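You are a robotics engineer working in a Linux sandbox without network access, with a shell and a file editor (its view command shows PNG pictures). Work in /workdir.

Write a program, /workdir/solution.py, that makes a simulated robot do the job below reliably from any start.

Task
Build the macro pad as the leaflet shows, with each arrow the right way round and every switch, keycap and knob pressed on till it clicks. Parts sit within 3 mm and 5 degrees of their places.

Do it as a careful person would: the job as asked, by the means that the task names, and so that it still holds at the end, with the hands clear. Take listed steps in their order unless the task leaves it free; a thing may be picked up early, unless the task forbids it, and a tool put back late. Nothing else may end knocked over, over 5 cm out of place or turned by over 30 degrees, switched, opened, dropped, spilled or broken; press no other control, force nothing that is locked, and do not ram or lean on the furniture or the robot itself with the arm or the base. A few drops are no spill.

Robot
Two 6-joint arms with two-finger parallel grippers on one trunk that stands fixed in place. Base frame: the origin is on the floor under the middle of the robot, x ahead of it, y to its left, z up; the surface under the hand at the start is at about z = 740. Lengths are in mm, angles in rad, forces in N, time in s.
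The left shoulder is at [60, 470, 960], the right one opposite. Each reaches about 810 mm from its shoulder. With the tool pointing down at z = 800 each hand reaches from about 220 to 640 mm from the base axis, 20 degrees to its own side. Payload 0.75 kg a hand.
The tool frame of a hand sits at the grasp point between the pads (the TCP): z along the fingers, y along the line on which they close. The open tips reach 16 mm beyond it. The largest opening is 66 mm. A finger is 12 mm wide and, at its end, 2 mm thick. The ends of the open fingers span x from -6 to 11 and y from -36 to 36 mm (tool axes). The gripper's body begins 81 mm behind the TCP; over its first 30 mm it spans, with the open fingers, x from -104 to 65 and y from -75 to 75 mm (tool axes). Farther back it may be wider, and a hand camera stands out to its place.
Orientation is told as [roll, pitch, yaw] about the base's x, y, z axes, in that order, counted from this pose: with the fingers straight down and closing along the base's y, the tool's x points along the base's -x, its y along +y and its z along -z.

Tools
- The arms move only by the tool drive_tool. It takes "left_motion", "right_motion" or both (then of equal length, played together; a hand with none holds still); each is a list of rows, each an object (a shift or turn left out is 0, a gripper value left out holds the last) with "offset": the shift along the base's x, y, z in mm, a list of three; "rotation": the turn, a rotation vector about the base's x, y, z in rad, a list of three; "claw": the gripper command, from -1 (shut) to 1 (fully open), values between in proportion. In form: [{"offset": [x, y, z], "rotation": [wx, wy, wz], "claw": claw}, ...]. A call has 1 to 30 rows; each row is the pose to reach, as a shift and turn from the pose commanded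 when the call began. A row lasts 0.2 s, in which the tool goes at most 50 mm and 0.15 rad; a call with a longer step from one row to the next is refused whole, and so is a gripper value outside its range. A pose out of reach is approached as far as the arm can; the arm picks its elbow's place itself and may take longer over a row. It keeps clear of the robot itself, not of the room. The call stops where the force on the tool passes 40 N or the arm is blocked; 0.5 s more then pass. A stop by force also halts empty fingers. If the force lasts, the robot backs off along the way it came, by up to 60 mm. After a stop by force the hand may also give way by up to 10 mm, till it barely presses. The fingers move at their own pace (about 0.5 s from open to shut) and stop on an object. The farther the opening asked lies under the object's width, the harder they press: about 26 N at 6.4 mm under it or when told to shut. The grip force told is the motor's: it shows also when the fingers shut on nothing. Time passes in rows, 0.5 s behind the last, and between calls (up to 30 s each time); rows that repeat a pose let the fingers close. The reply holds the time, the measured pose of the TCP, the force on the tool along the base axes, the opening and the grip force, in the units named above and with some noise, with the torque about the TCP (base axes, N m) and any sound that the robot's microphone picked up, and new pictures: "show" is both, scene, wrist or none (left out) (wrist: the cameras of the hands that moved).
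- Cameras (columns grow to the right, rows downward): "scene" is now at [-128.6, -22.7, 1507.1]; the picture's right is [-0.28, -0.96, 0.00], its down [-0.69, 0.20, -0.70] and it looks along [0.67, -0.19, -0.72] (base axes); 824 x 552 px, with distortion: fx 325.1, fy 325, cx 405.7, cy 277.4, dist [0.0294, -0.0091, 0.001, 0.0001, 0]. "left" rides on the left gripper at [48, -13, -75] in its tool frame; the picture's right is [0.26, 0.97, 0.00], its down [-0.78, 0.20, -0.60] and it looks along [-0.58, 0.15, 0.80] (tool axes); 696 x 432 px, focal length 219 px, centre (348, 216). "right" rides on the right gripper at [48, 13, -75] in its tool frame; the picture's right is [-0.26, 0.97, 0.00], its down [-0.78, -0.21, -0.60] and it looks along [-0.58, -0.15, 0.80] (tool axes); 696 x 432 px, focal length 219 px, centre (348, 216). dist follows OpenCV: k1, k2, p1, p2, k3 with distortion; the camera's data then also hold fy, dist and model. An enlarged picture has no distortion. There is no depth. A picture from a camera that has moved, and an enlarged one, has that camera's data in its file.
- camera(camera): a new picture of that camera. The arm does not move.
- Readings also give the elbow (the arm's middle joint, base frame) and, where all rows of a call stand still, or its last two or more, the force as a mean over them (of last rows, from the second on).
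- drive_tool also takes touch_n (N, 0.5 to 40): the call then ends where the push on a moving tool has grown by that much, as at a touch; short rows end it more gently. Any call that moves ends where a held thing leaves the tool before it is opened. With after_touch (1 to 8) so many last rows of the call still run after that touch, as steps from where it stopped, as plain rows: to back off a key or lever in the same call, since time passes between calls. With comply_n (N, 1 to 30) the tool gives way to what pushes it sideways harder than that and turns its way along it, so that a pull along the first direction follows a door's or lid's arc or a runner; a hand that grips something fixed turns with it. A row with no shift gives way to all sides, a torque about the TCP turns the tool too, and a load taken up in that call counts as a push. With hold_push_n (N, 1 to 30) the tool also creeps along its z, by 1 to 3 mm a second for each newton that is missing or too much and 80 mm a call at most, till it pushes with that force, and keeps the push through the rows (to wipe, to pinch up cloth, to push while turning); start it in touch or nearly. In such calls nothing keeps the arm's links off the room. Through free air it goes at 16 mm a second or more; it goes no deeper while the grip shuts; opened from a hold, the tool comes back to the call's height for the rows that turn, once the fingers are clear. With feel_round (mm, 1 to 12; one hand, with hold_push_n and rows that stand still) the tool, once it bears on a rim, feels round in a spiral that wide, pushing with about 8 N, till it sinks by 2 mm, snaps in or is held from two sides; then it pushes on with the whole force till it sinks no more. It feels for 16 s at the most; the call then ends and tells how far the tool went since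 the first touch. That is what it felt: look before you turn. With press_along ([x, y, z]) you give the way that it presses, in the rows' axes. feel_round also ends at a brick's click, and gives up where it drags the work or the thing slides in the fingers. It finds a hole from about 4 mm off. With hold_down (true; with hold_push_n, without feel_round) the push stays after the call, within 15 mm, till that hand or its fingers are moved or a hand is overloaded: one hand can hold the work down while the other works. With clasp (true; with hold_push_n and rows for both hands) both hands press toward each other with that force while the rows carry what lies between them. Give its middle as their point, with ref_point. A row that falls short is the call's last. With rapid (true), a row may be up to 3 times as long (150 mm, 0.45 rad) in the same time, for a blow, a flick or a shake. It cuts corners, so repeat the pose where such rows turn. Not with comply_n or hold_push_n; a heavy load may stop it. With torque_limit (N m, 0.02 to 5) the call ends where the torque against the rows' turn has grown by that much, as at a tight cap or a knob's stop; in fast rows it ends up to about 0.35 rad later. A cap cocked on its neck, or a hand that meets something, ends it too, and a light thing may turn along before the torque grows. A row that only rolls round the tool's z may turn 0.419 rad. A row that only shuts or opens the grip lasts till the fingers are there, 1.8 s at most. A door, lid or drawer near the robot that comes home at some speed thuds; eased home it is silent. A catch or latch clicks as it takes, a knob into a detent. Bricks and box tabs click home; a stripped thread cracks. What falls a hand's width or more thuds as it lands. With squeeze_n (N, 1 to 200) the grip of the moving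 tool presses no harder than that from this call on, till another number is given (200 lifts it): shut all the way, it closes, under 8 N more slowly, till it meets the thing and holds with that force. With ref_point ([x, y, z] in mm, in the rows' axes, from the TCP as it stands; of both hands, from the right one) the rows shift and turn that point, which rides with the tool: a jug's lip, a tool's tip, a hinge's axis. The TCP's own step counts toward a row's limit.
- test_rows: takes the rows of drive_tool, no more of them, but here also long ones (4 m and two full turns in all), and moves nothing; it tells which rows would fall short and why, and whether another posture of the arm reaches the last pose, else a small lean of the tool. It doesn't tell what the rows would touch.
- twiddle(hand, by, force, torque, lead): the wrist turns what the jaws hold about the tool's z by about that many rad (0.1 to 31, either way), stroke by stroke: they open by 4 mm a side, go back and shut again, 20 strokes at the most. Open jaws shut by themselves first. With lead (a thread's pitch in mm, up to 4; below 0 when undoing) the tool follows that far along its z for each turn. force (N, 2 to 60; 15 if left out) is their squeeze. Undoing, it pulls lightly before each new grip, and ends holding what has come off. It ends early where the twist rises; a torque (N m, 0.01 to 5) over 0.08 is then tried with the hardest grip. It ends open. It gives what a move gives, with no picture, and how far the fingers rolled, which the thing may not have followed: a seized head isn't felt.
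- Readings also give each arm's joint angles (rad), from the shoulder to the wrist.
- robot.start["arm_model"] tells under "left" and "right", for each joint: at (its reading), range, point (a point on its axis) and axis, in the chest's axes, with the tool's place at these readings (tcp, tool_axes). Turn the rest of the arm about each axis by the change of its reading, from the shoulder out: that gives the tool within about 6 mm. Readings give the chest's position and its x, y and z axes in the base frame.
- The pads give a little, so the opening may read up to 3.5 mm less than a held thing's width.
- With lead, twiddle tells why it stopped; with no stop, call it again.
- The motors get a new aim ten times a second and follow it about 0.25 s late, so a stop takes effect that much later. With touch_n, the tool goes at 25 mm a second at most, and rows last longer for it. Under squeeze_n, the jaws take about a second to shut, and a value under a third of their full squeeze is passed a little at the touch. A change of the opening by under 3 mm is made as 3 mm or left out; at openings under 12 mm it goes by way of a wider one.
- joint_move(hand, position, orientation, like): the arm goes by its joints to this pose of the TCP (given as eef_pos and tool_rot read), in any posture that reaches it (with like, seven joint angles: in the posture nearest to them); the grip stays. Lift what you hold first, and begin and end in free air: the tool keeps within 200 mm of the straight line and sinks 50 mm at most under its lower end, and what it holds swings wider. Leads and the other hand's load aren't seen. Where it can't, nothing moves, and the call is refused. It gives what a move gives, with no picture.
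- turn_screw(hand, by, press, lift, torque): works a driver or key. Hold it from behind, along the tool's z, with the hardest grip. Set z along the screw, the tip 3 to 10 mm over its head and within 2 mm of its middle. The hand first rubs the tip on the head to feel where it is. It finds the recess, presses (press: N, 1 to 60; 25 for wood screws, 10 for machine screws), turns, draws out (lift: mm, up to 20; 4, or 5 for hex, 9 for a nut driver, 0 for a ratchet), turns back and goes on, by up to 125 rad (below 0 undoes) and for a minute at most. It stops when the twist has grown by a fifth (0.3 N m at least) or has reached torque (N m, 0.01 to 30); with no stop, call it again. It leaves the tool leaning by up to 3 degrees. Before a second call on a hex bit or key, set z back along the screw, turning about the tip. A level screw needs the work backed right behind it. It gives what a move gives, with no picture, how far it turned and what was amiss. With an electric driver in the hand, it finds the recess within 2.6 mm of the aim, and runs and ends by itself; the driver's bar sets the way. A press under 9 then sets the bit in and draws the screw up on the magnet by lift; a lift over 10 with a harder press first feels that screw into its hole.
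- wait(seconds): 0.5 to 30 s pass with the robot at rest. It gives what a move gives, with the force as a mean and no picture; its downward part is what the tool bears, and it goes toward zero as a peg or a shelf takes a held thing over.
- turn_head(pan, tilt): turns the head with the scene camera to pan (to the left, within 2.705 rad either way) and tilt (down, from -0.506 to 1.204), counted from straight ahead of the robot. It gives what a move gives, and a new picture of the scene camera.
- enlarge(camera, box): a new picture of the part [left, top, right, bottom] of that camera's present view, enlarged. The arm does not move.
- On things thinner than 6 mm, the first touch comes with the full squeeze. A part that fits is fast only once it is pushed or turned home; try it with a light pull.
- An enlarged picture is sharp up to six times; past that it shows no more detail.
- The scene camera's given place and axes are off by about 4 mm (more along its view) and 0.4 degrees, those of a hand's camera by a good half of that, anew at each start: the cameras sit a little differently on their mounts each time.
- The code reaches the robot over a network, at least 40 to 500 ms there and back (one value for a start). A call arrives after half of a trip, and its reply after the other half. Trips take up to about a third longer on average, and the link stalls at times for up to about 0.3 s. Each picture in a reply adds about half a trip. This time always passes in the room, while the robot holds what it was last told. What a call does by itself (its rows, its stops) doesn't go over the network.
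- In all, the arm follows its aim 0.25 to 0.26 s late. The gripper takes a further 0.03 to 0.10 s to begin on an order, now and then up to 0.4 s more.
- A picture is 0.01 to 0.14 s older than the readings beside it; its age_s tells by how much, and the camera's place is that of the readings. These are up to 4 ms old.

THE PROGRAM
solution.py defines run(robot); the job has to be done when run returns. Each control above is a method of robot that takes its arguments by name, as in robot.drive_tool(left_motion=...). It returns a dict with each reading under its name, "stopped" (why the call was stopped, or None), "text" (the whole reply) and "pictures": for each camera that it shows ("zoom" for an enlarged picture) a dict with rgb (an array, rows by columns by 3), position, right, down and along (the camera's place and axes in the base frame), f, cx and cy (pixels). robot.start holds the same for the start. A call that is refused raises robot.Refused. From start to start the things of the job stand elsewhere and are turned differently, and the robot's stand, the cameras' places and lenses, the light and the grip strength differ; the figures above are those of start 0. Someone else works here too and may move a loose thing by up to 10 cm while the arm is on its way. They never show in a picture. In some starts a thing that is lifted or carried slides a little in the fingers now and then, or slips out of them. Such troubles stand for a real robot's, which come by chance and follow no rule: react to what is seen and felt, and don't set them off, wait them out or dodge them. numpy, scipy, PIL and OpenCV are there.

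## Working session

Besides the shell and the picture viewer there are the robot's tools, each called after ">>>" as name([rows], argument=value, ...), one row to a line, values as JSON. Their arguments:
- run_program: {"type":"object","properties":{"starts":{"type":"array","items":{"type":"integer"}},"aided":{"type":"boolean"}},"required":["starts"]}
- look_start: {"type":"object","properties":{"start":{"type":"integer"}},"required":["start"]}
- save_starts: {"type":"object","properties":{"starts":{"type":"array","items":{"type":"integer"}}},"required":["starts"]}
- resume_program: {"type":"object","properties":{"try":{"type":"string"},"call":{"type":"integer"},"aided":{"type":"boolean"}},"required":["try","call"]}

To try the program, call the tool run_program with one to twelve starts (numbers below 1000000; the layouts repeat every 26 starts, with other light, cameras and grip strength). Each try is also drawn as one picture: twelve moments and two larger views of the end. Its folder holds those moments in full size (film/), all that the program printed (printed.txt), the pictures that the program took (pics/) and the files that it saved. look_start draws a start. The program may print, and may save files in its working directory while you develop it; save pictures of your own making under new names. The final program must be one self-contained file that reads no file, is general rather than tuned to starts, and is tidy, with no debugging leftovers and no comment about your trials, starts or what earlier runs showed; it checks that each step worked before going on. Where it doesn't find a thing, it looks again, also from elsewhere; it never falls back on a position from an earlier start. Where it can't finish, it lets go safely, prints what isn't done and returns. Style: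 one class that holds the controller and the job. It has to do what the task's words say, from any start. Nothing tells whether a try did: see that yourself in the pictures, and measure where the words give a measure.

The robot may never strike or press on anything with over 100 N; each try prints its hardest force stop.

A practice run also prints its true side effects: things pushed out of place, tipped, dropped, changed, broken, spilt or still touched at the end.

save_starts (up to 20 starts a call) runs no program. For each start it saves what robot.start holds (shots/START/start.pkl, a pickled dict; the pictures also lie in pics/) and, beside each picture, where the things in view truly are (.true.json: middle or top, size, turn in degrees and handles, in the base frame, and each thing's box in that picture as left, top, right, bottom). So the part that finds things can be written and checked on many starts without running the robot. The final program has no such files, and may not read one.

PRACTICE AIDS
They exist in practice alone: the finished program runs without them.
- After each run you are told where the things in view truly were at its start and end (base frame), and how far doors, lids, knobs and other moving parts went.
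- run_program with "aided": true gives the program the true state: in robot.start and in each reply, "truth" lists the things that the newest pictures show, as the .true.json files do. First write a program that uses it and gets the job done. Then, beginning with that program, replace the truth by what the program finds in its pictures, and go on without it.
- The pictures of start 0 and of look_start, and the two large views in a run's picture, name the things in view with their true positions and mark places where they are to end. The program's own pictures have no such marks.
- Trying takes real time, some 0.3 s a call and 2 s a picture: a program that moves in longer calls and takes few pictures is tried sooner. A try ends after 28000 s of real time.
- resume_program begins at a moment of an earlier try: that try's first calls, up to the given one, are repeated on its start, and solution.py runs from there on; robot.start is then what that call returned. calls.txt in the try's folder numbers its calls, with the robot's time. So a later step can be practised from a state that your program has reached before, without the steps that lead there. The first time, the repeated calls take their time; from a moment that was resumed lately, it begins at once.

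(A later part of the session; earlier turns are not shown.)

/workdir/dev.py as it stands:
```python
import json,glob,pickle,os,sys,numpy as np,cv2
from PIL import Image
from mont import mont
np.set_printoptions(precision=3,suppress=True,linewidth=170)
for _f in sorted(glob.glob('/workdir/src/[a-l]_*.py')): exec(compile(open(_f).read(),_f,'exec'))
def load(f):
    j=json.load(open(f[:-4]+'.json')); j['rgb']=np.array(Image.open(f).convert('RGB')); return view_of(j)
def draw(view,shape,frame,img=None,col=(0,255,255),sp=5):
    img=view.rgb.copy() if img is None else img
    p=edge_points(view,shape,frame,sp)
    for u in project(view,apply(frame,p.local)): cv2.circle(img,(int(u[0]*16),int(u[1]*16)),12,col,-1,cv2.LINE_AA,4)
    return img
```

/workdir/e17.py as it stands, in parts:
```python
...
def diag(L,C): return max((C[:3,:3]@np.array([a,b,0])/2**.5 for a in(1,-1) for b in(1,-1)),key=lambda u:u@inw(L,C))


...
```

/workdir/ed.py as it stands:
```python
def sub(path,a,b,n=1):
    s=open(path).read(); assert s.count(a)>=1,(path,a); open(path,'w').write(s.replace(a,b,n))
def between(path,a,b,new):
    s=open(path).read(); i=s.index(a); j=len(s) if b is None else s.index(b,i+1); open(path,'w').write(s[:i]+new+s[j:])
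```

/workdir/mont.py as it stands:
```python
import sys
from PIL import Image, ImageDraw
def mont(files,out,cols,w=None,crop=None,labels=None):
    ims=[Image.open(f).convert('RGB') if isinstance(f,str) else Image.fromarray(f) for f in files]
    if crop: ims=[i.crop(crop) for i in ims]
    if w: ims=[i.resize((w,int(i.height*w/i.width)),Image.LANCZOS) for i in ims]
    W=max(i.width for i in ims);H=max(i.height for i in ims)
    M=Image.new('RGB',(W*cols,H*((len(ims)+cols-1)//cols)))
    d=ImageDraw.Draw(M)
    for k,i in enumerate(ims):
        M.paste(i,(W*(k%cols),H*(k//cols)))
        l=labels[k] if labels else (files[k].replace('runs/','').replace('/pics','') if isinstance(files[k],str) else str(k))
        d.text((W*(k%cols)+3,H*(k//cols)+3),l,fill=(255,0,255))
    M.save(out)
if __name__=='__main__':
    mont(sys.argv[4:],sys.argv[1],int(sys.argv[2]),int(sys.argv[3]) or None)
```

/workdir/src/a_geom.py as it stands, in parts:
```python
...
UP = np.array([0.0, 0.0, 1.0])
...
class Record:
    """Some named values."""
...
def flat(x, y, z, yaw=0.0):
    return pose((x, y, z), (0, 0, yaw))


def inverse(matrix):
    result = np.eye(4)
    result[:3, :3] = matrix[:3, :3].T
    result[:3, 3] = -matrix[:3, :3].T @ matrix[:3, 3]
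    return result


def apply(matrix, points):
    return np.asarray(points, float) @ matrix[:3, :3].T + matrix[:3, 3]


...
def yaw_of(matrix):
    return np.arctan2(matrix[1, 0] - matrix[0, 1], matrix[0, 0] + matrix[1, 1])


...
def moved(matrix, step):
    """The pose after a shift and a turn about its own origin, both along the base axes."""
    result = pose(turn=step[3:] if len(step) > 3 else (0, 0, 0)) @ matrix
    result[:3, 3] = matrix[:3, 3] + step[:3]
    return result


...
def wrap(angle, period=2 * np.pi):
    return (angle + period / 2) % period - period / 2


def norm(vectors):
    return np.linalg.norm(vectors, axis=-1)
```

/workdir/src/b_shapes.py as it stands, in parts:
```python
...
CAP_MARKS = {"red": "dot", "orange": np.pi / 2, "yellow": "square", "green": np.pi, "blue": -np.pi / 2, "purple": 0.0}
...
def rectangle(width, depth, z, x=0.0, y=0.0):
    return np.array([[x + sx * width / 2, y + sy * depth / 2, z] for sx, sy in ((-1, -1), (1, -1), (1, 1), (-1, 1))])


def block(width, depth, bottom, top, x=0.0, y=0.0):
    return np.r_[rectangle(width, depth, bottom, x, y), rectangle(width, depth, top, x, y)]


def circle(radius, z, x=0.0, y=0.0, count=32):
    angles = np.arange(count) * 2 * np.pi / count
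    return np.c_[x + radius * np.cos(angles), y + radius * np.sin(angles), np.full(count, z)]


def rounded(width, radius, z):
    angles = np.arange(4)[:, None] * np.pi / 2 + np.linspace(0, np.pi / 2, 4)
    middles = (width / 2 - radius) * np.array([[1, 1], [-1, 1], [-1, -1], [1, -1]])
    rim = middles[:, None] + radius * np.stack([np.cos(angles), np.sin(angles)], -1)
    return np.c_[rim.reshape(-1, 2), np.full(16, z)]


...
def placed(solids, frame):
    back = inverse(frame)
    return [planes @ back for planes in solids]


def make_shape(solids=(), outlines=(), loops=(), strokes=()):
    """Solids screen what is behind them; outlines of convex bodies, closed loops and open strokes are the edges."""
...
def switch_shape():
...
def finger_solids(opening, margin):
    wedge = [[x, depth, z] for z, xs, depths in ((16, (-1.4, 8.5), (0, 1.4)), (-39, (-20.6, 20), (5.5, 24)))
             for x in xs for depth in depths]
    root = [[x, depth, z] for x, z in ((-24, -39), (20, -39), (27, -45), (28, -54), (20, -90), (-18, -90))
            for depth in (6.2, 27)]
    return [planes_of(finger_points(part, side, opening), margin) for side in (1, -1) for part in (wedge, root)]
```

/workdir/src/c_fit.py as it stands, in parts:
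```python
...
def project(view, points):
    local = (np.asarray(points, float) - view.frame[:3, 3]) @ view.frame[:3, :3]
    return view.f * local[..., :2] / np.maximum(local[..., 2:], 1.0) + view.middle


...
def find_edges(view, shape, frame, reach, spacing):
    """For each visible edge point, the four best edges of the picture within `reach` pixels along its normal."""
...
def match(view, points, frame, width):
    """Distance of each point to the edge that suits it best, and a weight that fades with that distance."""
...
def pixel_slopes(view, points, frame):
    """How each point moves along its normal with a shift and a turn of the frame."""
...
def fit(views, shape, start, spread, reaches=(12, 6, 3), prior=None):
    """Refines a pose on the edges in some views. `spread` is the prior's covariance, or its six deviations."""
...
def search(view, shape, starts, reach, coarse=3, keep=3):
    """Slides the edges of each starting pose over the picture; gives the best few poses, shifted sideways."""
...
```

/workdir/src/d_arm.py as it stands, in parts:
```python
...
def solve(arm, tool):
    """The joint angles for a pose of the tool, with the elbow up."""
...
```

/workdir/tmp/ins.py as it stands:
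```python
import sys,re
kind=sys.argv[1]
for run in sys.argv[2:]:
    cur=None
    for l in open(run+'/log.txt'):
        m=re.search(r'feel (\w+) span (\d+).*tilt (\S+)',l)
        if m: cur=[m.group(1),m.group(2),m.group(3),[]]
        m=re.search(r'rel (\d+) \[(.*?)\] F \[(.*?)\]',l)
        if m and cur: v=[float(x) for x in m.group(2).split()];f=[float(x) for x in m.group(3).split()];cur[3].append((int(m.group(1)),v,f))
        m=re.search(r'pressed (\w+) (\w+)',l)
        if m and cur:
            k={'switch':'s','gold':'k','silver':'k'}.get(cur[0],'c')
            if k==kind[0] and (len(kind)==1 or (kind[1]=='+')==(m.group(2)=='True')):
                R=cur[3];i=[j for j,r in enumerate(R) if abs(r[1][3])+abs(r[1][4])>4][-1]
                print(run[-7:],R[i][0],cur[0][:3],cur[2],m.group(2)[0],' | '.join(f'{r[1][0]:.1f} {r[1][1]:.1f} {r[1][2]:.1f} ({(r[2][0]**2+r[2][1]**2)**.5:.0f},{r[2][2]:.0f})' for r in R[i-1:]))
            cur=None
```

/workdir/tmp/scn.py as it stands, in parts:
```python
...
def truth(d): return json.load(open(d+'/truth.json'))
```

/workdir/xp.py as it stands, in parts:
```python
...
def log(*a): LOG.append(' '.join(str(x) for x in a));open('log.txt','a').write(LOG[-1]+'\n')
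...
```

```bash
cd /workdir && cat > tmp/rel.py <<'E'
import sys;sys.path.insert(0,'/workdir')
from dev import *
NAMES={120:('key switch',7.7),67:('keycap',5.6),96:('keycap',5.6),68:('keycap',5.6),128:('knob',7.9)}
out={}
for run in sys.argv[1:]:
    T={};F={}
    for l in open(run+'/truth.jsonl'): n,t=json.loads(l);T[n]=t
    for l in open(run+'/fits.jsonl'): r=json.loads(l);F.setdefault(r[0],[]).append(r[1:])
    for n,fs in F.items():
        if len(fs)!=2 or n+1 not in F or F[n+1][-1][0]<200 or fs[0][0] not in NAMES or n+1 not in T: continue
        pad=np.array(F[n+1][-1][2]);c=[k for k in T[n+1] if k['name']=='switch plate']
        if not c: continue
        P=flat(*c[0]['centre'][:2],740,np.radians(c[0]['yaw']))
        m,sc,fr,_=fs[0]
        name,h=NAMES[m];e=apply(inverse(pad)@np.array(fr),(0,0,h))
        ts=[apply(inverse(P),k['centre']) for k in T[n+1] if name in k['name']]
        if not ts: continue
        t=min(ts,key=lambda t:norm(t-e));cam=inverse(pad)[:3,3]-e;cam[2]=0;cam/=norm(cam);d=e-t
        if norm(d)<8: out.setdefault((name,run[-7:]),[]).append([d@cam,d@np.cross(UP,cam),d[2],sc,F[n+1][-1][1]])
for k,v in sorted(out.items()): print(k,len(v),'mean',np.mean(v,0).round(2),'sd',np.std(v,0).round(2)[:3])
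E
python3 tmp/rel.py runs/032_start*; python3 tmp/ins.py s runs/032_start{0,7} | cut -c1-170;  python3 mont.py tmp/m.png 2 696 runs/032_start10/fit_0229_0.jpg runs/032_start10/fit_0230_0.jpg runs/032_start1/fit_0221_0.jpg runs/032_start1/fit_0222_0.jpg
```

```text
('key switch', '_start0') 7 mean [-1.21  0.21 -1.3   0.53  0.64] sd [0.56 0.29 0.28]
('key switch', '_start1') 7 mean [-1.54  0.03 -1.13  0.57  0.63] sd [0.59 0.51 0.84]
('key switch', '_start6') 7 mean [-1.12  0.06 -1.61  0.55  0.6 ] sd [0.53 0.46 0.36]
('key switch', '_start7') 8 mean [-1.14  0.34 -1.86  0.56  0.6 ] sd [0.49 0.32 0.41]
('key switch', 'start10') 6 mean [-0.95 -0.03 -1.55  0.56  0.63] sd [0.31 0.49 0.41]
('keycap', '_start1') 20 mean [1.52 0.13 1.75 0.53 0.56] sd [0.75 0.48 0.28]
('keycap', '_start6') 37 mean [1.28 0.39 0.87 0.59 0.59] sd [0.38 0.42 0.35]
('keycap', '_start7') 20 mean [ 1.55 -0.53  0.86  0.64  0.72] sd [0.34 0.4  0.32]
('keycap', 'start10') 28 mean [0.87 0.08 1.09 0.61 0.52] sd [0.65 0.4  0.52]
_start0 101 swi 0.19 T 0.9 1.2 -0.9 (1,3) | 0.6 -2.0 -1.0 (4,1) | 1.6 -2.2 -2.1 (6,2) | 2.7 -0.6 -0.3 (2,1) | 1.5 -1.1 -2.3 (6,11)
_start0 116 swi 0.31 F 2.0 1.6 0.1 (1,2) | 1.3 -1.2 -1.4 (5,-1) | 0.6 -0.1 -1.8 (4,0) | 1.8 0.4 3.1 (5,3)
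_start0 125 swi 0.37 T 1.8 1.7 -0.7 (1,3) | 0.5 -1.6 -2.0 (4,0) | 1.0 -0.5 -2.4 (4,1) | 1.7 -0.1 0.5 (5,2) | 0.9 -0.1 -0.9 (3,12) | 0.9 -0.4 -1.4 (7,16)
_start0 145 swi 0.31 T 0.7 -1.1 -0.6 (1,4) | -0.1 0.2 -0.9 (6,3) | 0.0 0.3 -3.2 (4,0) | 0.2 -0.0 -1.4 (3,12)
_start0 171 swi 0.21 T 1.6 1.1 -0.9 (1,2) | 0.6 -1.3 -2.5 (6,-1) | 0.5 -1.3 -1.8 (4,1) | -0.1 -1.7 0.9 (1,1) | -0.5 -2.0 -0.9 (7,5) | -0.8 -1.8 -2.2 (9,14)
_start0 200 swi 0.21 T 0.8 1.6 -1.2 (1,1) | 1.3 -1.8 -2.5 (4,-1) | 0.7 -0.7 -3.6 (3,1) | 0.9 -1.1 -2.6 (4,11)
_start0 225 swi 0.16 T -1.8 1.7 -1.2 (1,1) | 1.6 0.6 -3.3 (8,1) | 1.7 1.2 -3.4 (4,0) | 2.3 -0.0 -2.0 (3,10)
_start7 333 swi 0.03 T 2.2 -0.8 0.0 (2,3) | -1.6 -1.3 -1.6 (4,0) | -0.2 -1.3 -3.3 (3,1) | -1.2 -0.7 -0.3 (1,8) | -1.0 -1.0 -1.2 (1,17)
_start7 353 swi 0.22 F 0.1 1.6 0.5 (4,6) | 1.0 -0.3 -0.1 (1,1) | 1.9 0.3 -1.6 (3,1) | 3.1 0.6 3.1 (6,4)
_start7 363 swi 0.22 T 1.3 1.4 0.1 (2,4) | 0.9 -0.1 -0.5 (2,2) | 0.9 -0.8 -2.8 (4,0) | 2.2 -0.6 0.3 (7,3) | 1.6 -1.2 -0.8 (3,10) | 0.9 -1.4 -1.4 (5,16)
_start7 379 swi 0.02 T 1.7 -1.0 -0.7 (1,2) | -1.8 -0.8 -3.2 (6,1) | -0.8 -1.6 -2.9 (5,1) | -0.6 -2.0 -0.2 (8,3) | -0.9 -1.8 -0.6 (1,9) | -1.2 -1.3 -1.8 (2,16)
_start7 397 swi 0.21 T 1.6 1.3 -1.1 (1,3) | 1.1 -1.3 -1.8 (3,-0) | 0.8 0.0 -3.3 (5,1) | 0.8 -0.9 -1.0 (1,8) | 1.2 -0.9 -2.1 (5,17)
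_start7 414 swi 0.02 T 1.3 -1.6 -1.0 (0,1) | -2.5 -1.1 -2.1 (2,0) | -1.3 -0.9 -3.0 (4,0) | -2.4 -1.2 -0.8 (1,12) | -2.3 -1.1 -1.8 (3,15)
_start7 430 swi 0.21 F 1.0 1.2 -0.3 (1,3) | 0.7 -2.0 -1.5 (4,-1) | 2.3 -1.5 -1.8 (4,1) | 4.1 -0.4 2.8 (5,2)
_start7 439 swi 0.2 T 1.7 1.0 -0.2 (1,0) | 0.5 -2.1 -2.6 (7,-0) | 1.4 -1.2 -2.6 (4,0) | 1.7 -1.0 -0.3 (8,4) | 0.4 -1.8 -1.5 (1,8)
```

View /workdir/tmp/m.png

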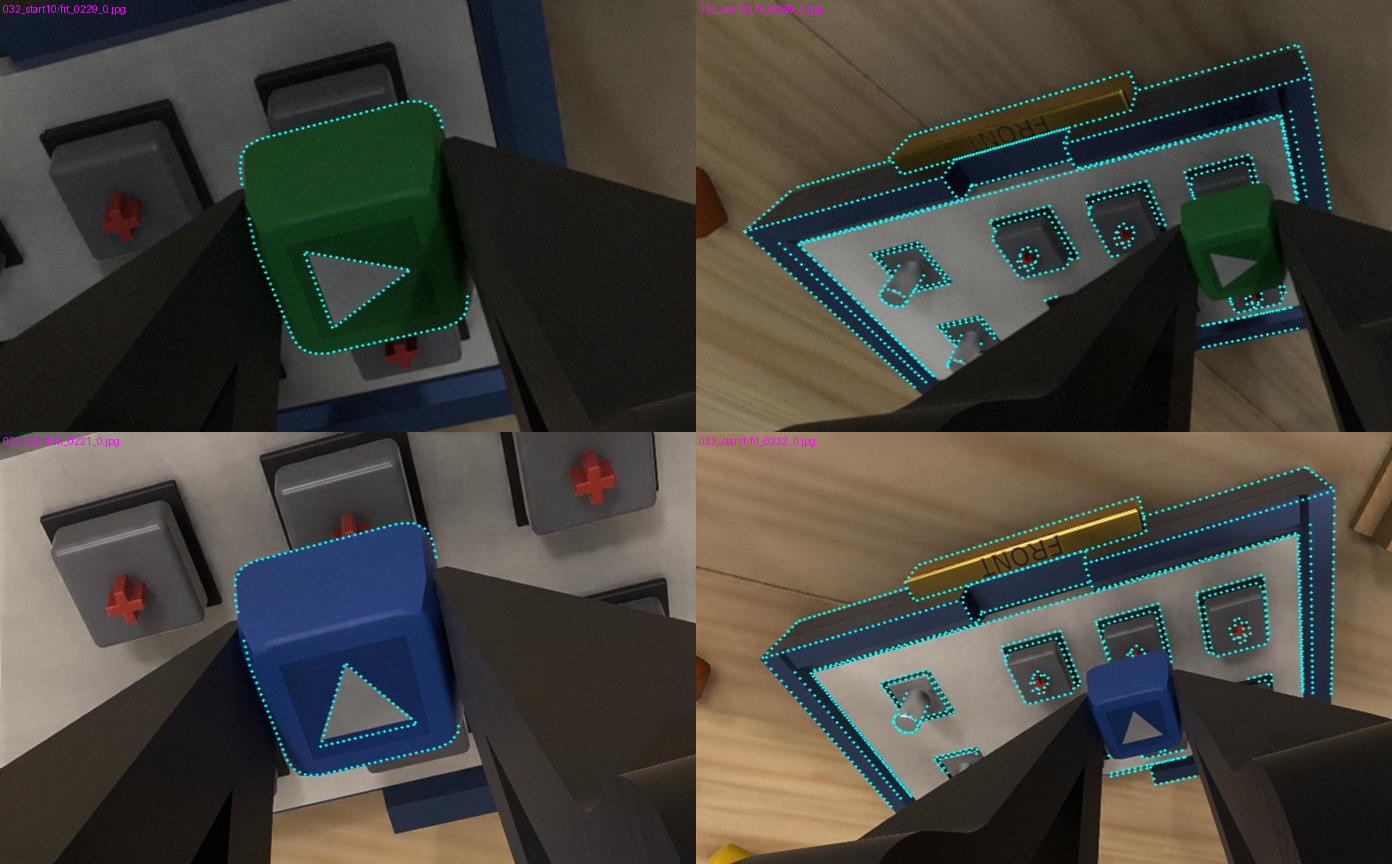

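```bash
cd /workdir && sed -n '26,34p' runs/032_start10/calls.txt | cut -c1-120; ls runs/032_start10/pics | grep png | sed -n '1,30p' | tr '\n' ' '; grep -c enlarge runs/032_start10/calls.txt; ls runs/032_start10/pics/*zoom.png | wc -l; du -sh runs; df -h . | tail -1
```

```text
26 48.5 s enlarge
27 56.7 s drive_tool
28 56.8 s enlarge
29 59.1 s drive_tool
30 61.1 s drive_tool
31 62.6 s drive_tool
32 67.4 s drive_tool
33 67.6 s enlarge
34 70.1 s drive_tool
000_left.png 000_right.png 000_scene.png 006_scene.png 007_zoom.png 008_zoom.png 009_zoom.png 010_zoom.png 011_zoom.png 012_zoom.png 015_zoom.png 016_zoom.png 018_zoom.png 021_zoom.png 025_zoom.png 026_zoom.png 028_zoom.png 031_zoom.png 034_zoom.png 040_zoom.png 047_zoom.png 059_zoom.png 062_zoom.png 071_zoom.png 072_zoom.png 074_zoom.png 084_zoom.png 085_zoom.png 088_scene.png 089_zoom.png 201
201
2.1G	runs
/dev/vda        252G  3.7G   78G   5% /
```

```bash
cd /workdir && cat >> dev.py <<'E'
def run_data(run):
    calls=[int(l.split()[0]) for l in open(run+'/calls.txt') if 'enlarge' in l and l[0].isdigit()]
    pics=dict(zip(calls,sorted(glob.glob(run+'/pics/*_zoom.png'),key=lambda f:int(os.path.basename(f).split('_')[0]))))
    T={};F={}
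    if os.path.exists(run+'/truth.jsonl'):
        for l in open(run+'/truth.jsonl'): n,t=json.loads(l);T[n]=t
    for l in open(run+'/fits.jsonl'): r=json.loads(l);F.setdefault(r[0],[]).append(r[1:])
    return pics,F,T
E
cat > tmp/cal2.py <<'E'
import sys;sys.path.insert(0,'/workdir')
from dev import *
import re
kind=sys.argv[1]
def cap(D,colour):
    top,mark=D['top'],CAP_MARKS[colour]
    body=np.r_[rounded(D['wb'],D['rb'],0),rounded(D['wb2'],D['rb'],D['h1']),rounded(D['wt'],D['rt'],top-D['dt']),rounded(D['wtt'],1.5,top)]
    z=top+D['mz']
    if mark=='dot': loop=(circle(D['dot'],z),'white')
    elif mark=='square': loop=(rectangle(D['sq'],D['sq'],z),'dark')
    else:
        k=colour[0];loop=(apply(flat(0,0,z,mark),[[D['tip'+k],0,0],[-D['base'+k],D['half'+k],0],[-D['base'+k],-D['half'+k],0]]),'white')
    return make_shape([body],[(body,colour)],[loop])
def switch(D,_):
    foot=np.r_[rounded(D['fw'],.5,D['f0']),rounded(D['fw'],.5,5)];flange=block(D['flw'],D['flw'],D['fl0'],D['fl1'])
    housing=np.r_[rounded(D['hw'],D['hr'],D['fl1']),rounded(D['hw2'],D['hr'],D['h1']),rounded(D['hw3'],.7,D['h2']),rounded(11.5,.05,D['h3'])]
    stem=[block(D['sw'],D['st'],D['h3'],D['sz']),block(D['st'],D['sw'],D['h3'],D['sz'])]
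    return make_shape([foot,flange,housing]+stem,[(foot,'dark'),(flange,'dark'),(housing,'any')]+[(b,'stem') for b in stem])
if kind=='cap':
    make=cap;D=dict(top=11.2,wb=18,wb2=18,rb=2.4,h1=2,wt=15.8,rt=2.4,dt=.9,wtt=14,mz=0,dot=3.3,sq=6.4,**{a+k:v for k in 'ogbp' for a,v in(('tip',4),('base',4),('half',4.4))});N=(67,68,96);tn='keycap';h=5.6
else:
    make=switch;D=dict(fw=14,f0=0,flw=15.6,fl0=5,fl1=6,hw=13.5,hw2=13.5,hr=1,h1=10.5,hw3=12.9,h2=11.2,h3=11.5,sw=4,st=1.2,sz=15.4);N=(120,);tn='key switch';h=7.7
data=[];seen={}
for run in sorted(glob.glob('runs/032_*')):
    pics,F,T=run_data(run);names={};cur=None
    for l in open(run+'/log.txt'):
        m=re.search(r'take (\w+)',l)
        if m: cur=m.group(1)
        m=re.search(r' fit (\d+)',l)
        if m: names[int(m.group(1))]=cur
    for n,fs in F.items():
        if fs[0][0] not in N or n not in names: continue
        name=names[n]
        if kind=='cap' and name not in CAP_MARKS: continue
        fr=np.array(fs[0][2]);depth=None
        held=len(fs)==2 and n+1 in F and F[n+1][-1][0]>200 and n+1 in T
        if held:
            pad=np.array(F[n+1][-1][2]);c=[k for k in T[n+1] if k['name']=='switch plate']
            P=flat(*c[0]['centre'][:2],740,np.radians(c[0]['yaw']));e=apply(fr,(0,0,h))
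            ts=[apply(pad@inverse(P),k['centre']) for k in T[n+1] if tn in k['name']];t=min(ts,key=lambda t:norm(t-e))
            if norm(t-e)>6: continue
            fr=moved(fr,e*(norm(t)/norm(e)-1))
        else: fr=np.array(fs[-1][2])
        key=(run,name,held);seen[key]=seen.get(key,0)+1
        if seen[key]>((4 if held else 1) if kind=='cap' else (4 if held else 2)): continue
        v=load(pics[n]);v.frame=np.eye(4);data.append([v,name,fr,held])
print(len(data),sum(d[3] for d in data))
def refit(D):
    for d in data:
        v,name,fr,held=d;r=fr[:3,3]/norm(fr[:3,3]);C=np.diag([1,1,1,.02**2,.02**2,.02**2.]);C[:3,:3]+=np.outer(r,r)*(-.9999 if held else 3)
        f=fit([v],make(D,name),fr,C,(6,3));d[2]=f.frame;d[4:]=[f.score]
def resid(D,P):
    out=[];S={}
    for d,p in zip(data,P):
        v,name,fr=d[:3];sh=S.get(name) or S.setdefault(name,make(D,name))
        loc=sh.corners[p.ends[:,0]]*(1-p.share[:,None])+sh.corners[p.ends[:,1]]*p.share[:,None]
        out.append(np.sum((project(v,apply(fr,loc))-p.pixels)*p.normal,1))
    return out
D0=dict(D);keys=list(D)
for it in range(7):
    refit(D);P=[find_edges(d[0],make(D,d[1]),d[2],6,4.) for d in data]
    J=[resid({**D,k:D[k]+.05},P) for k in keys];A=np.eye(len(keys))*6;b=6*np.array([D0[k]-D[k] for k in keys])
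    for i,(d,p) in enumerate(zip(data,P)):
        miss,w=match(d[0],p,d[2],3. if it<3 else 2.);Jd=np.array([j[i] for j in J]).T/.05;Jp=pixel_slopes(d[0],p,d[2]);w=w/10
        r=d[2][:3,3]/norm(d[2][:3,3]);K=np.diag([.1,.1,.1,2500,2500,2500.]);K[:3,:3]+=np.outer(r,r)*(1e4 if d[3] else 0)
        H=np.linalg.inv((Jp.T*w)@Jp+K);X=(Jd.T*w)@Jp
        A+=(Jd.T*w)@Jd-X@H@X.T;b+=(Jd.T*w)@miss-X@H@((Jp.T*w)@miss)
    st=np.linalg.solve(A,b);D={k:D[k]+s for k,s in zip(keys,st)}
    if it in(0,6): print(round(np.mean([d[4] for d in data if d[3]]),3),round(np.mean([d[4] for d in data if not d[3]]),3),{k:round(float(x),2) for k,x in D.items()})
E
(python3 tmp/cal2.py cap & python3 tmp/cal2.py switch; wait)
```

```text
34 20
0.359 0.587 {'fw': 13.92, 'f0': 0.16, 'flw': 15.54, 'fl0': 5.13, 'fl1': 6.18, 'hw': 13.28, 'hw2': 13.48, 'hr': 0.97, 'h1': 10.36, 'hw3': 12.9, 'h2': 11.12, 'h3': 11.44, 'sw': 3.91, 'st': 1.11, 'sz': 15.31}
41 28
0.438 0.565 {'top': 11.43, 'wb': 18.06, 'wb2': 17.88, 'rb': 2.52, 'h1': 2.72, 'wt': 15.81, 'rt': 2.43, 'dt': 0.82, 'wtt': 14.02, 'mz': -0.07, 'dot': 3.4, 'sq': 6.08, 'tipo': 3.97, 'baseo': 3.77, 'halfo': 4.44, 'tipg': 4.03, 'baseg': 3.89, 'halfg': 4.31, 'tipb': 3.93, 'baseb': 3.67, 'halfb': 4.4, 'tipp': 3.85, 'basep': 4.12, 'halfp': 4.26}Traceback (most recent call last):
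  File "/workdir/tmp/cal2.py", line 61, in <module>
    refit(D);P=[find_edges(d[0],make(D,d[1]),d[2],6,4.) for d in data]
    ~~~~~^^^
  File "/workdir/tmp/cal2.py", line 50, in refit
    v,name,fr,held=d;r=fr[:3,3]/norm(fr[:3,3]);C=np.diag([1,1,1,.02**2,.02**2,.02**2.]);C[:3,:3]+=np.outer(r,r)*(-.9999 if held else 3)
    ^^^^^^^^^^^^^^
ValueError: too many values to unpack (expected 4)
Traceback (most recent call last):
  File "/workdir/tmp/cal2.py", line 61, in <module>
    refit(D);P=[find_edges(d[0],make(D,d[1]),d[2],6,4.) for d in data]
    ~~~~~^^^
  File "/workdir/tmp/cal2.py", line 50, in refit
    v,name,fr,held=d;r=fr[:3,3]/norm(fr[:3,3]);C=np.diag([1,1,1,.02**2,.02**2,.02**2.]);C[:3,:3]+=np.outer(r,r)*(-.9999 if held else 3)
    ^^^^^^^^^^^^^^
ValueError: too many values to unpack (expected 4)
```

```bash
cd /workdir && cat >> dev.py <<'E'
import types;_m=types.ModuleType('padmod');_m.Record=Record;Record.__module__='padmod';sys.modules['padmod']=_m
E
python3 - <<'E'
from ed import *
sub('tmp/cal2.py','v,name,fr,held=d;','v,name,fr,held=d[:4];')
sub('tmp/cal2.py',"m=re.search(r'take (\\w+)',l)\n        if m: cur=m.group(1)","m=re.search(r'take (\\w+) (\\w+)',l)\n        if m: cur=m.groups()")
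sub('tmp/cal2.py',"name=names[n]","name,side=names[n] or (None,None)")
sub('tmp/cal2.py',"names={};cur=None","names={};cur=None;H={h.name:h for h in pickle.load(open(sorted(glob.glob(run+'/ck_*'))[0],'rb'))['hands']}")
sub('tmp/cal2.py',"v.frame=np.eye(4);","v.frame=np.eye(4);v.screens=placed(finger_solids(17 if kind=='cap' else 12.2,.8),inverse(H[side].mount)) if held else [];")
sub('tmp/cal2.py',"        else: fr=np.array(fs[-1][2])","        elif len(fs)==2 and fs[0][2]!=fs[1][2] and norm(fr[:3,3])<115: continue\n        else: fr=np.array(fs[-1][2])")
E
(python3 tmp/cal2.py cap & python3 tmp/cal2.py switch; wait)
```

```text
33 20
0.439 0.602 {'fw': 13.88, 'f0': 0.13, 'flw': 15.55, 'fl0': 5.15, 'fl1': 6.15, 'hw': 13.24, 'hw2': 13.52, 'hr': 1.0, 'h1': 10.36, 'hw3': 12.9, 'h2': 11.09, 'h3': 11.45, 'sw': 3.91, 'st': 1.12, 'sz': 15.31}
0.669 0.712 {'fw': 13.79, 'f0': 0.15, 'flw': 15.39, 'fl0': 5.12, 'fl1': 6.44, 'hw': 13.15, 'hw2': 13.45, 'hr': 1.0, 'h1': 10.18, 'hw3': 12.62, 'h2': 11.05, 'h3': 11.38, 'sw': 3.88, 'st': 1.08, 'sz': 15.02}
41 28
0.494 0.565 {'top': 11.4, 'wb': 18.08, 'wb2': 17.89, 'rb': 2.53, 'h1': 2.62, 'wt': 15.83, 'rt': 2.45, 'dt': 0.81, 'wtt': 14.04, 'mz': -0.05, 'dot': 3.4, 'sq': 6.09, 'tipo': 3.97, 'baseo': 3.78, 'halfo': 4.44, 'tipg': 4.02, 'baseg': 3.89, 'halfg': 4.31, 'tipb': 3.94, 'baseb': 3.68, 'halfb': 4.4, 'tipp': 3.86, 'basep': 4.11, 'halfp': 4.26}
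0.667 0.691 {'top': 11.4, 'wb': 18.18, 'wb2': 17.96, 'rb': 2.65, 'h1': 2.43, 'wt': 15.79, 'rt': 2.44, 'dt': 0.63, 'wtt': 13.99, 'mz': -0.05, 'dot': 3.43, 'sq': 6.07, 'tipo': 4.01, 'baseo': 3.46, 'halfo': 4.37, 'tipg': 4.08, 'baseg': 3.85, 'halfg': 4.32, 'tipb': 3.94, 'baseb': 3.44, 'halfb': 4.35, 'tipp': 3.8, 'basep': 4.23, 'halfp': 4.29}
```

```bash
cd /workdir && python3 - <<'E'
from ed import *
between('src/b_shapes.py','def switch_shape','def knob_shape','''def switch_shape():
    foot = np.r_[rounded(13.8, 0.5, 0.15), rounded(13.8, 0.5, 5)]
    flange = block(15.4, 15.4, 5.1, 6.4)
    housing = np.r_[rounded(13.2, 1, 6.4), rounded(13.4, 1, 10.2), rounded(12.6, 0.7, 11.05), rounded(11.5, 0.05, 11.4)]
    stem = [block(3.9, 1.1, 11.4, 15), block(1.1, 3.9, 11.4, 15)]
    return make_shape([foot, flange, housing] + stem,
                      [(foot, "dark"), (flange, "dark"), (housing, "any")] + [(bar, "stem") for bar in stem])


def cap_shape(colour):
    top, mark = 11.4, CAP_MARKS[colour]
    body = np.r_[rounded(18.2, 2.6, 0), rounded(18, 2.6, 2.4), rounded(15.8, 2.4, top - 0.6), rounded(14, 1.5, top)]
    if mark == "dot":
        loop = (circle(3.4, top), "white")
    elif mark == "square":
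        loop = (rectangle(6.1, 6.1, top), "dark")
    else:
        base = 0.6 * abs(np.sin(mark)) - 4.05
        loop = (apply(flat(0, 0, top, mark), [[3.95, 0, 0], [base, 4.35, 0], [base, -4.35, 0]]), "white")
    return make_shape([body], [(body, colour)], [loop])


''')
E
grep -v adopt runs/032_start7/log.txt | sed -n '/take board/,$p' | head -82 | cut -c1-125
```

```text
[26 50s] take board left 7 0.15 cost 0.6 at [342. 308. 737.] 147 tilt 1 stop None
      drv 27 [-1.1  1.1 -1.  -0.   0.2 -0. ] F [-0.3  0.8  0.9] o 16.9
     fit 28 112 0.44 309 [-0.6  9.3 -0.7 -0.2  0.2 -0.2] sd [2.5 2.4 1.2 0.6 0.5 1.2]
[28 56s] take board left 7 0.15 cost 0.6 at [343. 316. 737.] 147 tilt 1 stop None
      drv 29 [-1.6  0.2 -2.   0.2  0.2 -0.1] F [-0.7  0.3  1.8] o 16.9
     fit 30 112 0.45 264 [-0.3  0.   0.5 -0.1  0.1 -0. ] sd [2.3 2.3 0.9 0.5 0.4 1.2]
      drv 31 [ 1.7 -0.4 -0.  -0.  -0.   0. ] F [-1.1  0.1  1.6] o 16.9
      drv 32 [ 0.2 -0.3 -0.4 -0.  -0.   0. ] F [-1.2  1.   0.9] o 16.9
      drv 33 [ 1.5 -1.2 -0.5 -0.2 -0.3 -0.1] F [-1.3  0.9  1.3] o 0.0
      drv 34 [ 1.6 -1.2 -0.5 -0.3 -0.4 -0.1] F [-0.7  1.3  0.7] o 0.0
[34 66s] MISHAP the fingers have missed the board
[34 66s] RECOVER
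      drv 35 [-0.9  0.1  0.4 -0.3  0.  -0.1] F [-0.3 -0.6 -2.4] o 0.0
      drv 37 [-0.5 -0.6  1.7 -0.3 -0.7 -0.1] F [ 0.2 -0.4 -1.2] o 0.0
[44 73s] survey missing []
[44 73s] take board left 8 0.15 cost 1.4 at [322. 330. 737.] 147 tilt 2 stop None
      drv 45 [-0.7  0.5 -0.7  0.2  0.2 -0. ] F [ 0.6 -1.2  0.7] o 16.9
     fit 46 112 0.72 331 [-0.2 -0.5  0.4  1.  -1.   0.3] sd [3.4 2.8 4.9 2.3 2.4 1.2]
      drv 47 [-0.9  1.3 -1.2  0.1 -0.   0.2] F [0.2 0.1 0.7] o 16.9
      drv 48 [ 0.1 -0.5  0.6 -0.2  0.1 -0.3] F [0.8 0.3 1.4] o 16.9
      drv 49 [-0.7 -0.2  0.  -0.1  0.2 -0.3] F [-0.4  1.3  3.1] o 4.5
      drv 50 [-1.1 -0.3 -0.3 -0.1  0.  -0.4] F [0.2 0.4 0.5] o 4.5
     fit 51 112 0.6 191 [-0.6  0.8  0.8  0.1 -0.2  0.5] sd [0.8 1.1 1.2 1.4 1.3 0.9]
     fit 51 112 0.65 202 [-0.3  0.6  2.6  2.9  0.3  0.7] sd [2.7 5.2 7.2 8.8 7.7 5.7]
    load [-0.1  1.  -0.8  0.1 -0.2 -0.5] 
     fit 52 86 0.65 450 [ 0.8 -0.7 -0.4  0.2 -0.2  0.1] sd [2.4 2.3 1.  0.4 0.3 1.2]
      drv 53 [-0.3  0.2 -0.  -0.1 -0.1  0. ] F [-0.2 -0.5  1. ] o 4.5
     fit 54 86 0.67 396 [ 0.5  0.4  0.   0.1 -0.1  0. ] sd [2.3 2.3 0.8 0.3 0.3 1.2]
      drv 55 [-1.5 -0.   0.4  0.2  0.  -0. ] F [ 0.7 -0.3  1.1] o 4.5
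      drv 56 [-0.2  0.1  0.8  0.1 -0.  -0.3] F [ 1.  -0.4  1.6] o 4.5
      drv 57 [ 0.5  1.5  1.9  0.2  0.  -0.3] F [-2.3  1.9  4. ] o 4.8
      drv 58 [-0.9  0.6 -0.1  0.   0.4 -0. ] F [-0.3 -0.4 -2.5] o 13.9
      drv 59 [ 1.  -0.5  1.8 -0.2 -0.1  0.1] F [ 0.1 -0.6 -2.8] o 13.9
     fit 60 112 0.69 185 [-0.6  0.2 -1.7 -0.9 -0.   0.2] sd [2.8 2.9 2.1 1.7 1.7 1.6]
     fit 61 86 0.68 580 [-0.5 -0.  -0.5 -0.1  0.1 -0. ] sd [2.3 2.3 0.8 0.3 0.3 1.2]
[61 106s] laid board [-0.1  0.2 -1.2 -0.7 -0.1  0.2]
      drv 62 [-1.5  0.8  1.6 -0.3 -0.3  0.2] F [1.8 1.  0.4] o 13.9
[69 113s] survey missing []
[69 113s] take plate left 0 0.15 cost 1.0 at [330.  60. 754.] -87 tilt 0 stop None
      drv 70 [-1.2  1.1 -1.5 -0.1  0.2  0.1] F [-0.9 -0.3  0.6] o 65.9
     fit 71 36 0.84 541 [ 2.1  1.5 -1.1 -0.8  0.3 -0.1] sd [3.  2.3 4.4 2.4 2.3 1.2]
      drv 72 [-0.5  0.6 -1.3  0.3  0.2  0.1] F [-0.6  0.3  1.3] o 65.9
      drv 73 [ 0.2 -0.9  0.1 -0.4 -0.2 -0. ] F [ 0.2 -1.4  1. ] o 65.9
      drv 74 [ 0.1  0.2 -0.6 -0.  -0.2 -0.1] F [-1.1  0.2  2.3] o 55.2
      drv 76 [-0.7 -2.   1.1 -0.1  0.  -0.2] F [-0.2 -0.8  0.6] o 55.2
     fit 77 36 0.79 590 [-0.3  0.1 -0.4 -0.  -0.2  0.1] sd [1.  0.4 0.5 0.9 1.7 0.9]
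     fit 77 36 0.79 590 [-0.3  0.1 -0.4 -0.  -0.2  0.1] sd [ 3.   0.8  3.   3.2 11.3  5.7]
    load [-0.4  0.   0.3  0.1  0.2 -0.1] 
     fit 78 198 0.73 129 [ 4.8 -0.   0.1  0.  -0.  -0.1] sd [2.3 2.3 0.8 0.3 0.3 1.2]
      drv 79 [-0.5  0.4 -0.7  0.1  0.  -0.1] F [ 0.7 -0.2  0.6] o 55.2
     fit 80 198 0.73 246 [-0.6  0.3 -0.4 -0.   0.1  0. ] sd [2.3 2.3 0.7 0.3 0.3 1.2]
      drv 81 [-0.4  0.3  0.9  0.   0.   0. ] F [-0.2  0.   0.3] o 55.2
      drv 82 [-0.3  0.1  5.6  0.  -0.  -0.3] F [-6.5  5.3 13.4] o 55.2
      drv 83 [ 1.7 -0.4  6.8 -0.2 -0.3 -0.2] F [-1.7  0.7  6.1] o 55.2
      drv 84 [-1.4  1.7 -4.2  0.4  0.1  0.2] F [-1.   1.6 -0.1] o 55.2
     fit 85 36 0.78 593 [-0.3  0.1 -0.4 -0.2 -1.1 -0. ] sd [1.  0.4 0.5 0.9 1.7 0.9]
     fit 85 36 0.78 593 [-0.3  0.1 -0.4 -0.2 -1.1 -0. ] sd [ 3.   0.8  3.   3.1 11.3  5.7]
    load [-0.4  0.   0.3 -0.   1.1  0. ] 
     fit 86 198 0.75 104 [ 0.5 -0.2  0.   0.  -0.   0. ] sd [2.3 2.3 0.7 0.3 0.3 1.2]
      drv 87 [ 0.6  0.4 -0.   0.   0.1 -0.2] F [-0.4  0.2  0.9] o 55.2
     fit 88 198 0.73 251 [-0.3  0.2 -0.2 -0.1 -0.   0. ] sd [2.3 2.3 0.7 0.3 0.3 1.2]
      drv 89 [ 0.6  0.   0.4 -0.2 -0.2 -0.2] F [-0.4 -0.4  0.7] o 55.2
      drv 90 [ 0.9 -0.1  6.1 -0.2 -0.2 -0.1] F [-4.3  3.5  9.3] o 55.2
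      drv 91 [ 1.7 -0.5  7.  -0.2 -0.  -0.3] F [-1.6  1.5  5. ] o 55.2
      drv 92 [-0.4 -1.1 -0.6  0.   0.1 -0.1] F [ 0.3 -0.5  0. ] o 55.2
     fit 93 36 0.77 594 [-0.3  0.1 -0.4 -0.5 -1.9 -0.1] sd [1.  0.4 0.5 0.9 1.7 0.9]
     fit 93 36 0.77 594 [-0.3  0.1 -0.4 -0.5 -1.9 -0.1] sd [ 3.   0.8  3.   3.1 11.3  5.7]
    load [-0.3 -0.   0.3 -0.1  2.   0.1] 
     fit 94 198 0.74 101 [ 0.2 -0.3 -0.1  0.  -0.   0. ] sd [2.3 2.3 0.7 0.3 0.3 1.2]
      drv 95 [-0.3  0.4 -0.3 -0.1 -0.1  0.1] F [-0.4 -0.2  1.4] o 55.2
     fit 96 198 0.71 278 [-0.2  0.2  0.1 -0.1 -0.   0.1] sd [2.3 2.3 0.7 0.3 0.3 1.2]
      drv 97 [ 0.6  0.  -0.1 -0.1 -0.1 -0. ] F [-0.1 -1.1  0.7] o 55.2
      drv 98 [ 1.3 -0.1  5.7 -0.4 -0.4 -0.2] F [-1.8  1.6 10.5] o 55.2
      drv 99 [ 1.4 -0.6  6.9 -0.2 -0.3 -0.3] F [ 1.7 -0.8  2.8] o 55.2
      drv 100 [-1.5 -0.2 -0.3 -0.1  0.  -0.1] F [ 0.5 -0.6  1. ] o 55.2
     fit 101 36 0.77 597 [-0.3  0.1 -0.3 -0.6 -2.5 -0.1] sd [1.  0.4 0.5 0.9 1.7 0.9]
     fit 101 36 0.77 597 [-0.3  0.1 -0.3 -0.6 -2.5 -0.1] sd [ 3.   0.8  3.   3.1 11.3  5.7]
    load [-0.3  0.   0.3 -0.2  2.6  0.1] 
     fit 102 198 0.74 102 [ 0.1 -0.3  0.   0.1 -0.   0.1] sd [2.3 2.3 0.7 0.3 0.3 1.2]
      drv 103 [-0.4 -0.1 -0.1  0.1 -0.1 -0. ] F [ 0.9 -0.1  1.8] o 55.2
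     fit 104 198 0.73 213 [-0.3  0.   0.  -0.1  0.   0.1] sd [2.3 2.3 0.7 0.3 0.3 1.2]
      drv 105 [ 0.7  0.7 -0.5  0.1  0.1  0. ] F [1.  0.4 0.7] o 55.2
```

```bash
cd /workdir && cat > tmp/relp.py <<'E'
import sys;sys.path.insert(0,'/workdir')
from dev import *
for run in sys.argv[1:]:
    pics,F,T=run_data(run);last=None;rows=[]
    for n,fs in F.items():
        if len(fs)==2 and fs[0][0]==36: last=np.array(fs[0][2]);ln=n
        elif last is not None and fs[0][0]==198 and n-ln<6 and n in T:
            g={k['name']:k for k in T[n]}
            if 'switch plate' not in g or 'keypad circuit board' not in g: continue
            B=flat(*g['keypad circuit board']['centre'][:2],740,np.radians(g['keypad circuit board']['yaw']))
            t=apply(inverse(B),g['switch plate']['centre']);M=inverse(np.array(fs[0][2]))@last;e=apply(M,(0,0,2.5))
            if t[2]>20: rows.append(f"{n}:{(e-t).round(1)} {np.degrees(yaw_of(M))-wrap(g['switch plate']['yaw']-g['keypad circuit board']['yaw'],360):.1f}")
    print(run[-7:],' '.join(rows[:7]))
E
python3 tmp/relp.py runs/032_start*; python3 mont.py tmp/m.png 2 696 runs/032_start7/fit_0080_0.jpg runs/032_start7/fit_0077_0.jpg $(ls runs/032_start5/fit_00[6-9]*_0.jpg | sed -n '4p;5p')
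```

```text
_start0 62:[-0.  -0.4 -0.5] -0.2 64:[-0.1 -0.1 -0.6] -0.1
_start1 59:[ 1.   0.7 -1. ] -0.3 61:[ 0.4 -0.2 -0.2] 0.1
start10 84:[ 0.1 -0.3 -0.1] 0.1 86:[ 0.7 -0.3 -0.9] -0.0 95:[ 0.  -0.8 -0.8] -0.1 98:[ 0.1 -0.7 -0.1] 0.3
_start2 
_start4 111:[-0.7  0.8 -0.2] 0.4 113:[-1.6  1.2  2.7] 0.0 122:[0.1 0.4 2.3] -0.0 124:[-2.   1.3  4.5] 0.8
_start5 76:[-0.5  1.1  0.6] -0.8 78:[-0.   1.5  2.3] -1.0 84:[-0.2  1.5  2.4] -0.9 86:[-0.7  1.5  5.4] -1.0 95:[-1.2  2.2  5.8] -1.1 98:[-2.9  1.8  5. ] -1.1 107:[-0.8  0.9  4.8] -0.4
_start6 112:[-0.1  0.2 -0.5] -0.4 114:[ 0.5  1.1 -0.5] 0.2
_start7 78:[ 0.7  0.8 -0.9] 0.9 80:[-0.2  0.9 -0.6] 0.9 86:[ 0.1 -0.  -0.5] -0.0 88:[-1.1  0.5 -0.2] 0.8 94:[-0.4  0.4 -0.5] 0.9 96:[-0.9  0.7 -0.2] -0.1 102:[-0.2 -0.3 -0.7] 0.7
```

View /workdir/tmp/m.png

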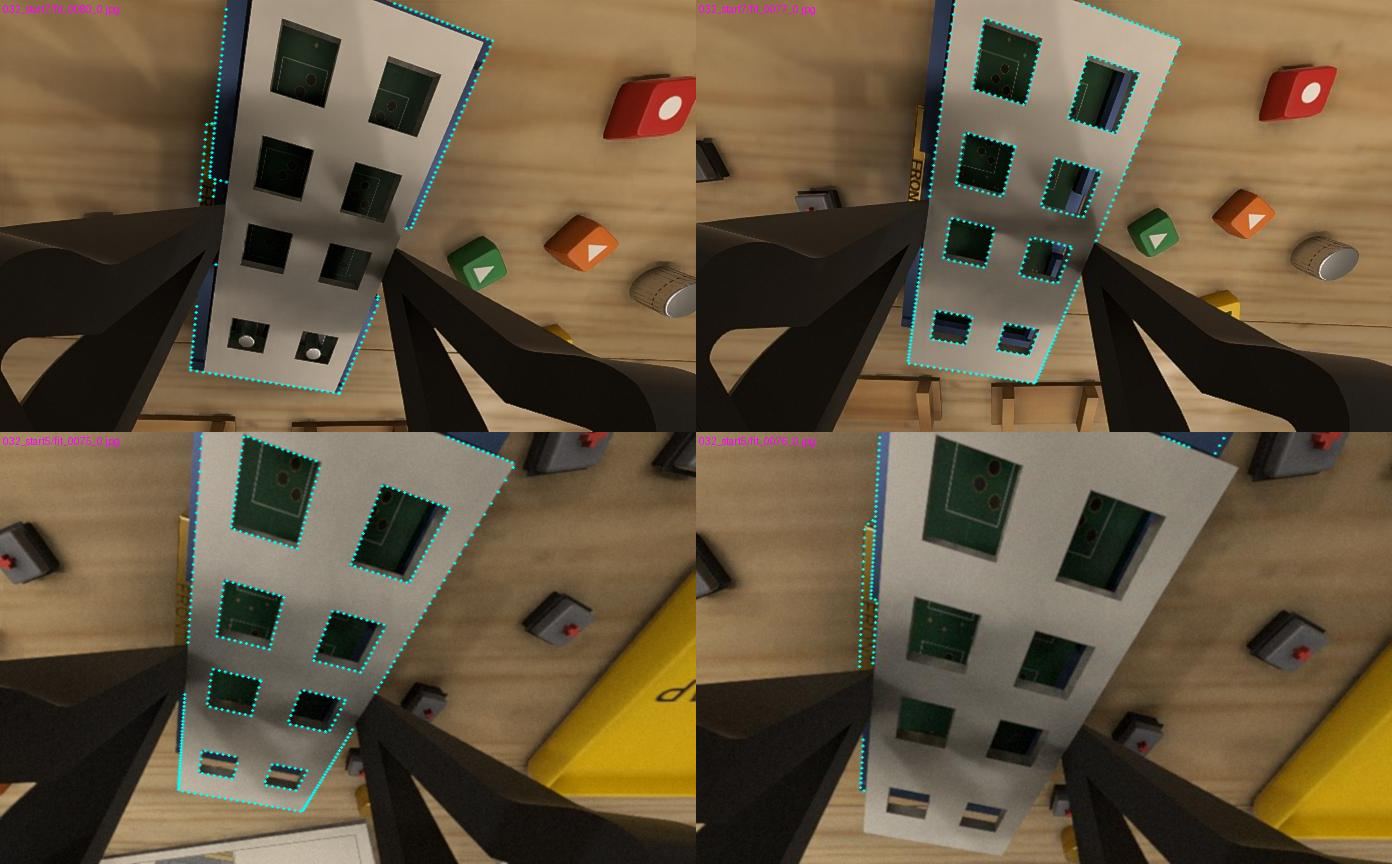

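```bash
cd /workdir && cat > solution.py <<'E'
import numpy as np, cv2
def run(robot):
    ims=[]
    for box in ([150,0,560,255],[300,20,474,128],[200,0,374,108],[240,170,400,269]):
        r=robot.enlarge(camera='left',box=box);ims.append(r['pictures']['zoom']['rgb'])
    print([t for t in r['truth'] if t['name'] in('switch plate','keypad circuit board','macro pad case')])
    cv2.imwrite('m.png',(255*(np.vstack([np.hstack(ims[:2]),np.hstack(ims[2:])])[...,::-1]/255)**.7).astype('uint8'))
E
```

```text
(no output)
```

>>> resume_program(try="032_start7", call=82, aided=true)

```text
start 7: the program ran to its end; ended at 147 s after 4 calls; force stops 0; side effects: pad plate is still touched; picture: runs/033_start7/film.png
truly, at the start (base frame, mm): macro pad case middle [470.0, 109.0, 750.0], turned 170.0 degrees; keypad circuit board middle [338.0, 306.0, 749.0], turned 147.0 degrees; switch plate middle [328.0, 60.0, 756.0], turned -87.0 degrees; key switch middle [462.0, 190.0, 748.0], turned -84.0 degrees; red keycap middle [521.0, -12.0, 746.0], turned -81.0 degrees; key switch middle [382.0, 211.0, 748.0], turned -127.0 degrees; orange keycap middle [471.0, -13.0, 746.0], turned -30.0 degrees; key switch middle [438.0, 283.0, 748.0], turned -110.0 degrees; yellow keycap middle [415.0, -25.0, 746.0], turned -67.0 degrees; key switch middle [579.0, 239.0, 748.0], turned -78.0 degrees; green keycap middle [459.0, 29.0, 746.0], turned 129.0 degrees; key switch middle [488.0, 275.0, 748.0], turned -121.0 degrees; blue keycap middle [512.0, -97.0, 746.0], turned -91.0 degrees; key switch middle [478.0, 237.0, 748.0], turned -80.0 degrees; purple keycap middle [366.0, -108.0, 746.0], turned 160.0 degrees; gold knob middle [567.0, 296.0, 748.0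], turned -112.0 degrees
truly, at the end (base frame, mm): macro pad case middle [470.0, 109.0, 750.0], turned 170.0 degrees; keypad circuit board middle [469.0, 106.0, 761.0], turned 170.0 degrees; switch plate middle [471.0, 106.0, 762.0], turned 169.0 degrees; key switch middle [462.0, 190.0, 748.0], turned -84.0 degrees; red keycap middle [521.0, -12.0, 746.0], turned -81.0 degrees; key switch middle [382.0, 211.0, 748.0], turned -127.0 degrees; orange keycap middle [471.0, -13.0, 746.0], turned -30.0 degrees; key switch middle [438.0, 283.0, 748.0], turned -110.0 degrees; yellow keycap middle [415.0, -25.0, 746.0], turned -67.0 degrees; key switch middle [579.0, 239.0, 748.0], turned -78.0 degrees; green keycap middle [459.0, 29.0, 746.0], turned 129.0 degrees; key switch middle [488.0, 275.0, 748.0], turned -121.0 degrees; blue keycap middle [512.0, -97.0, 746.0], turned -91.0 degrees; key switch middle [478.0, 237.0, 748.0], turned -80.0 degrees; purple keycap middle [366.0, -108.0, 746.0], turned 160.0 degrees; gold knob middle [567.0, 296.0, 748.0], turned -112.0 degrees
[{'name': 'macro pad case', 'centre': [470.0, 109.0, 750.0], 'size': [139.0, 76.0, 21.0], 'yaw': 170.0, 'tilt': 0, 'foot_top_z': [740.0, 761.0]}, {'name': 'keypad circuit board', 'centre': [469.0, 106.0, 761.0], 'size': [124.0, 56.0, 19.0], 'yaw': 170.0, 'tilt': 0, 'foot_top_z': [752.0, 771.0]}, {'name': 'switch plate', 'centre': [471.0, 106.0, 762.0], 'size': [124.0, 56.0, 5.0], 'yaw': 169.0, 'tilt': 1, 'foot_top_z': [758.0, 766.0]}]
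```

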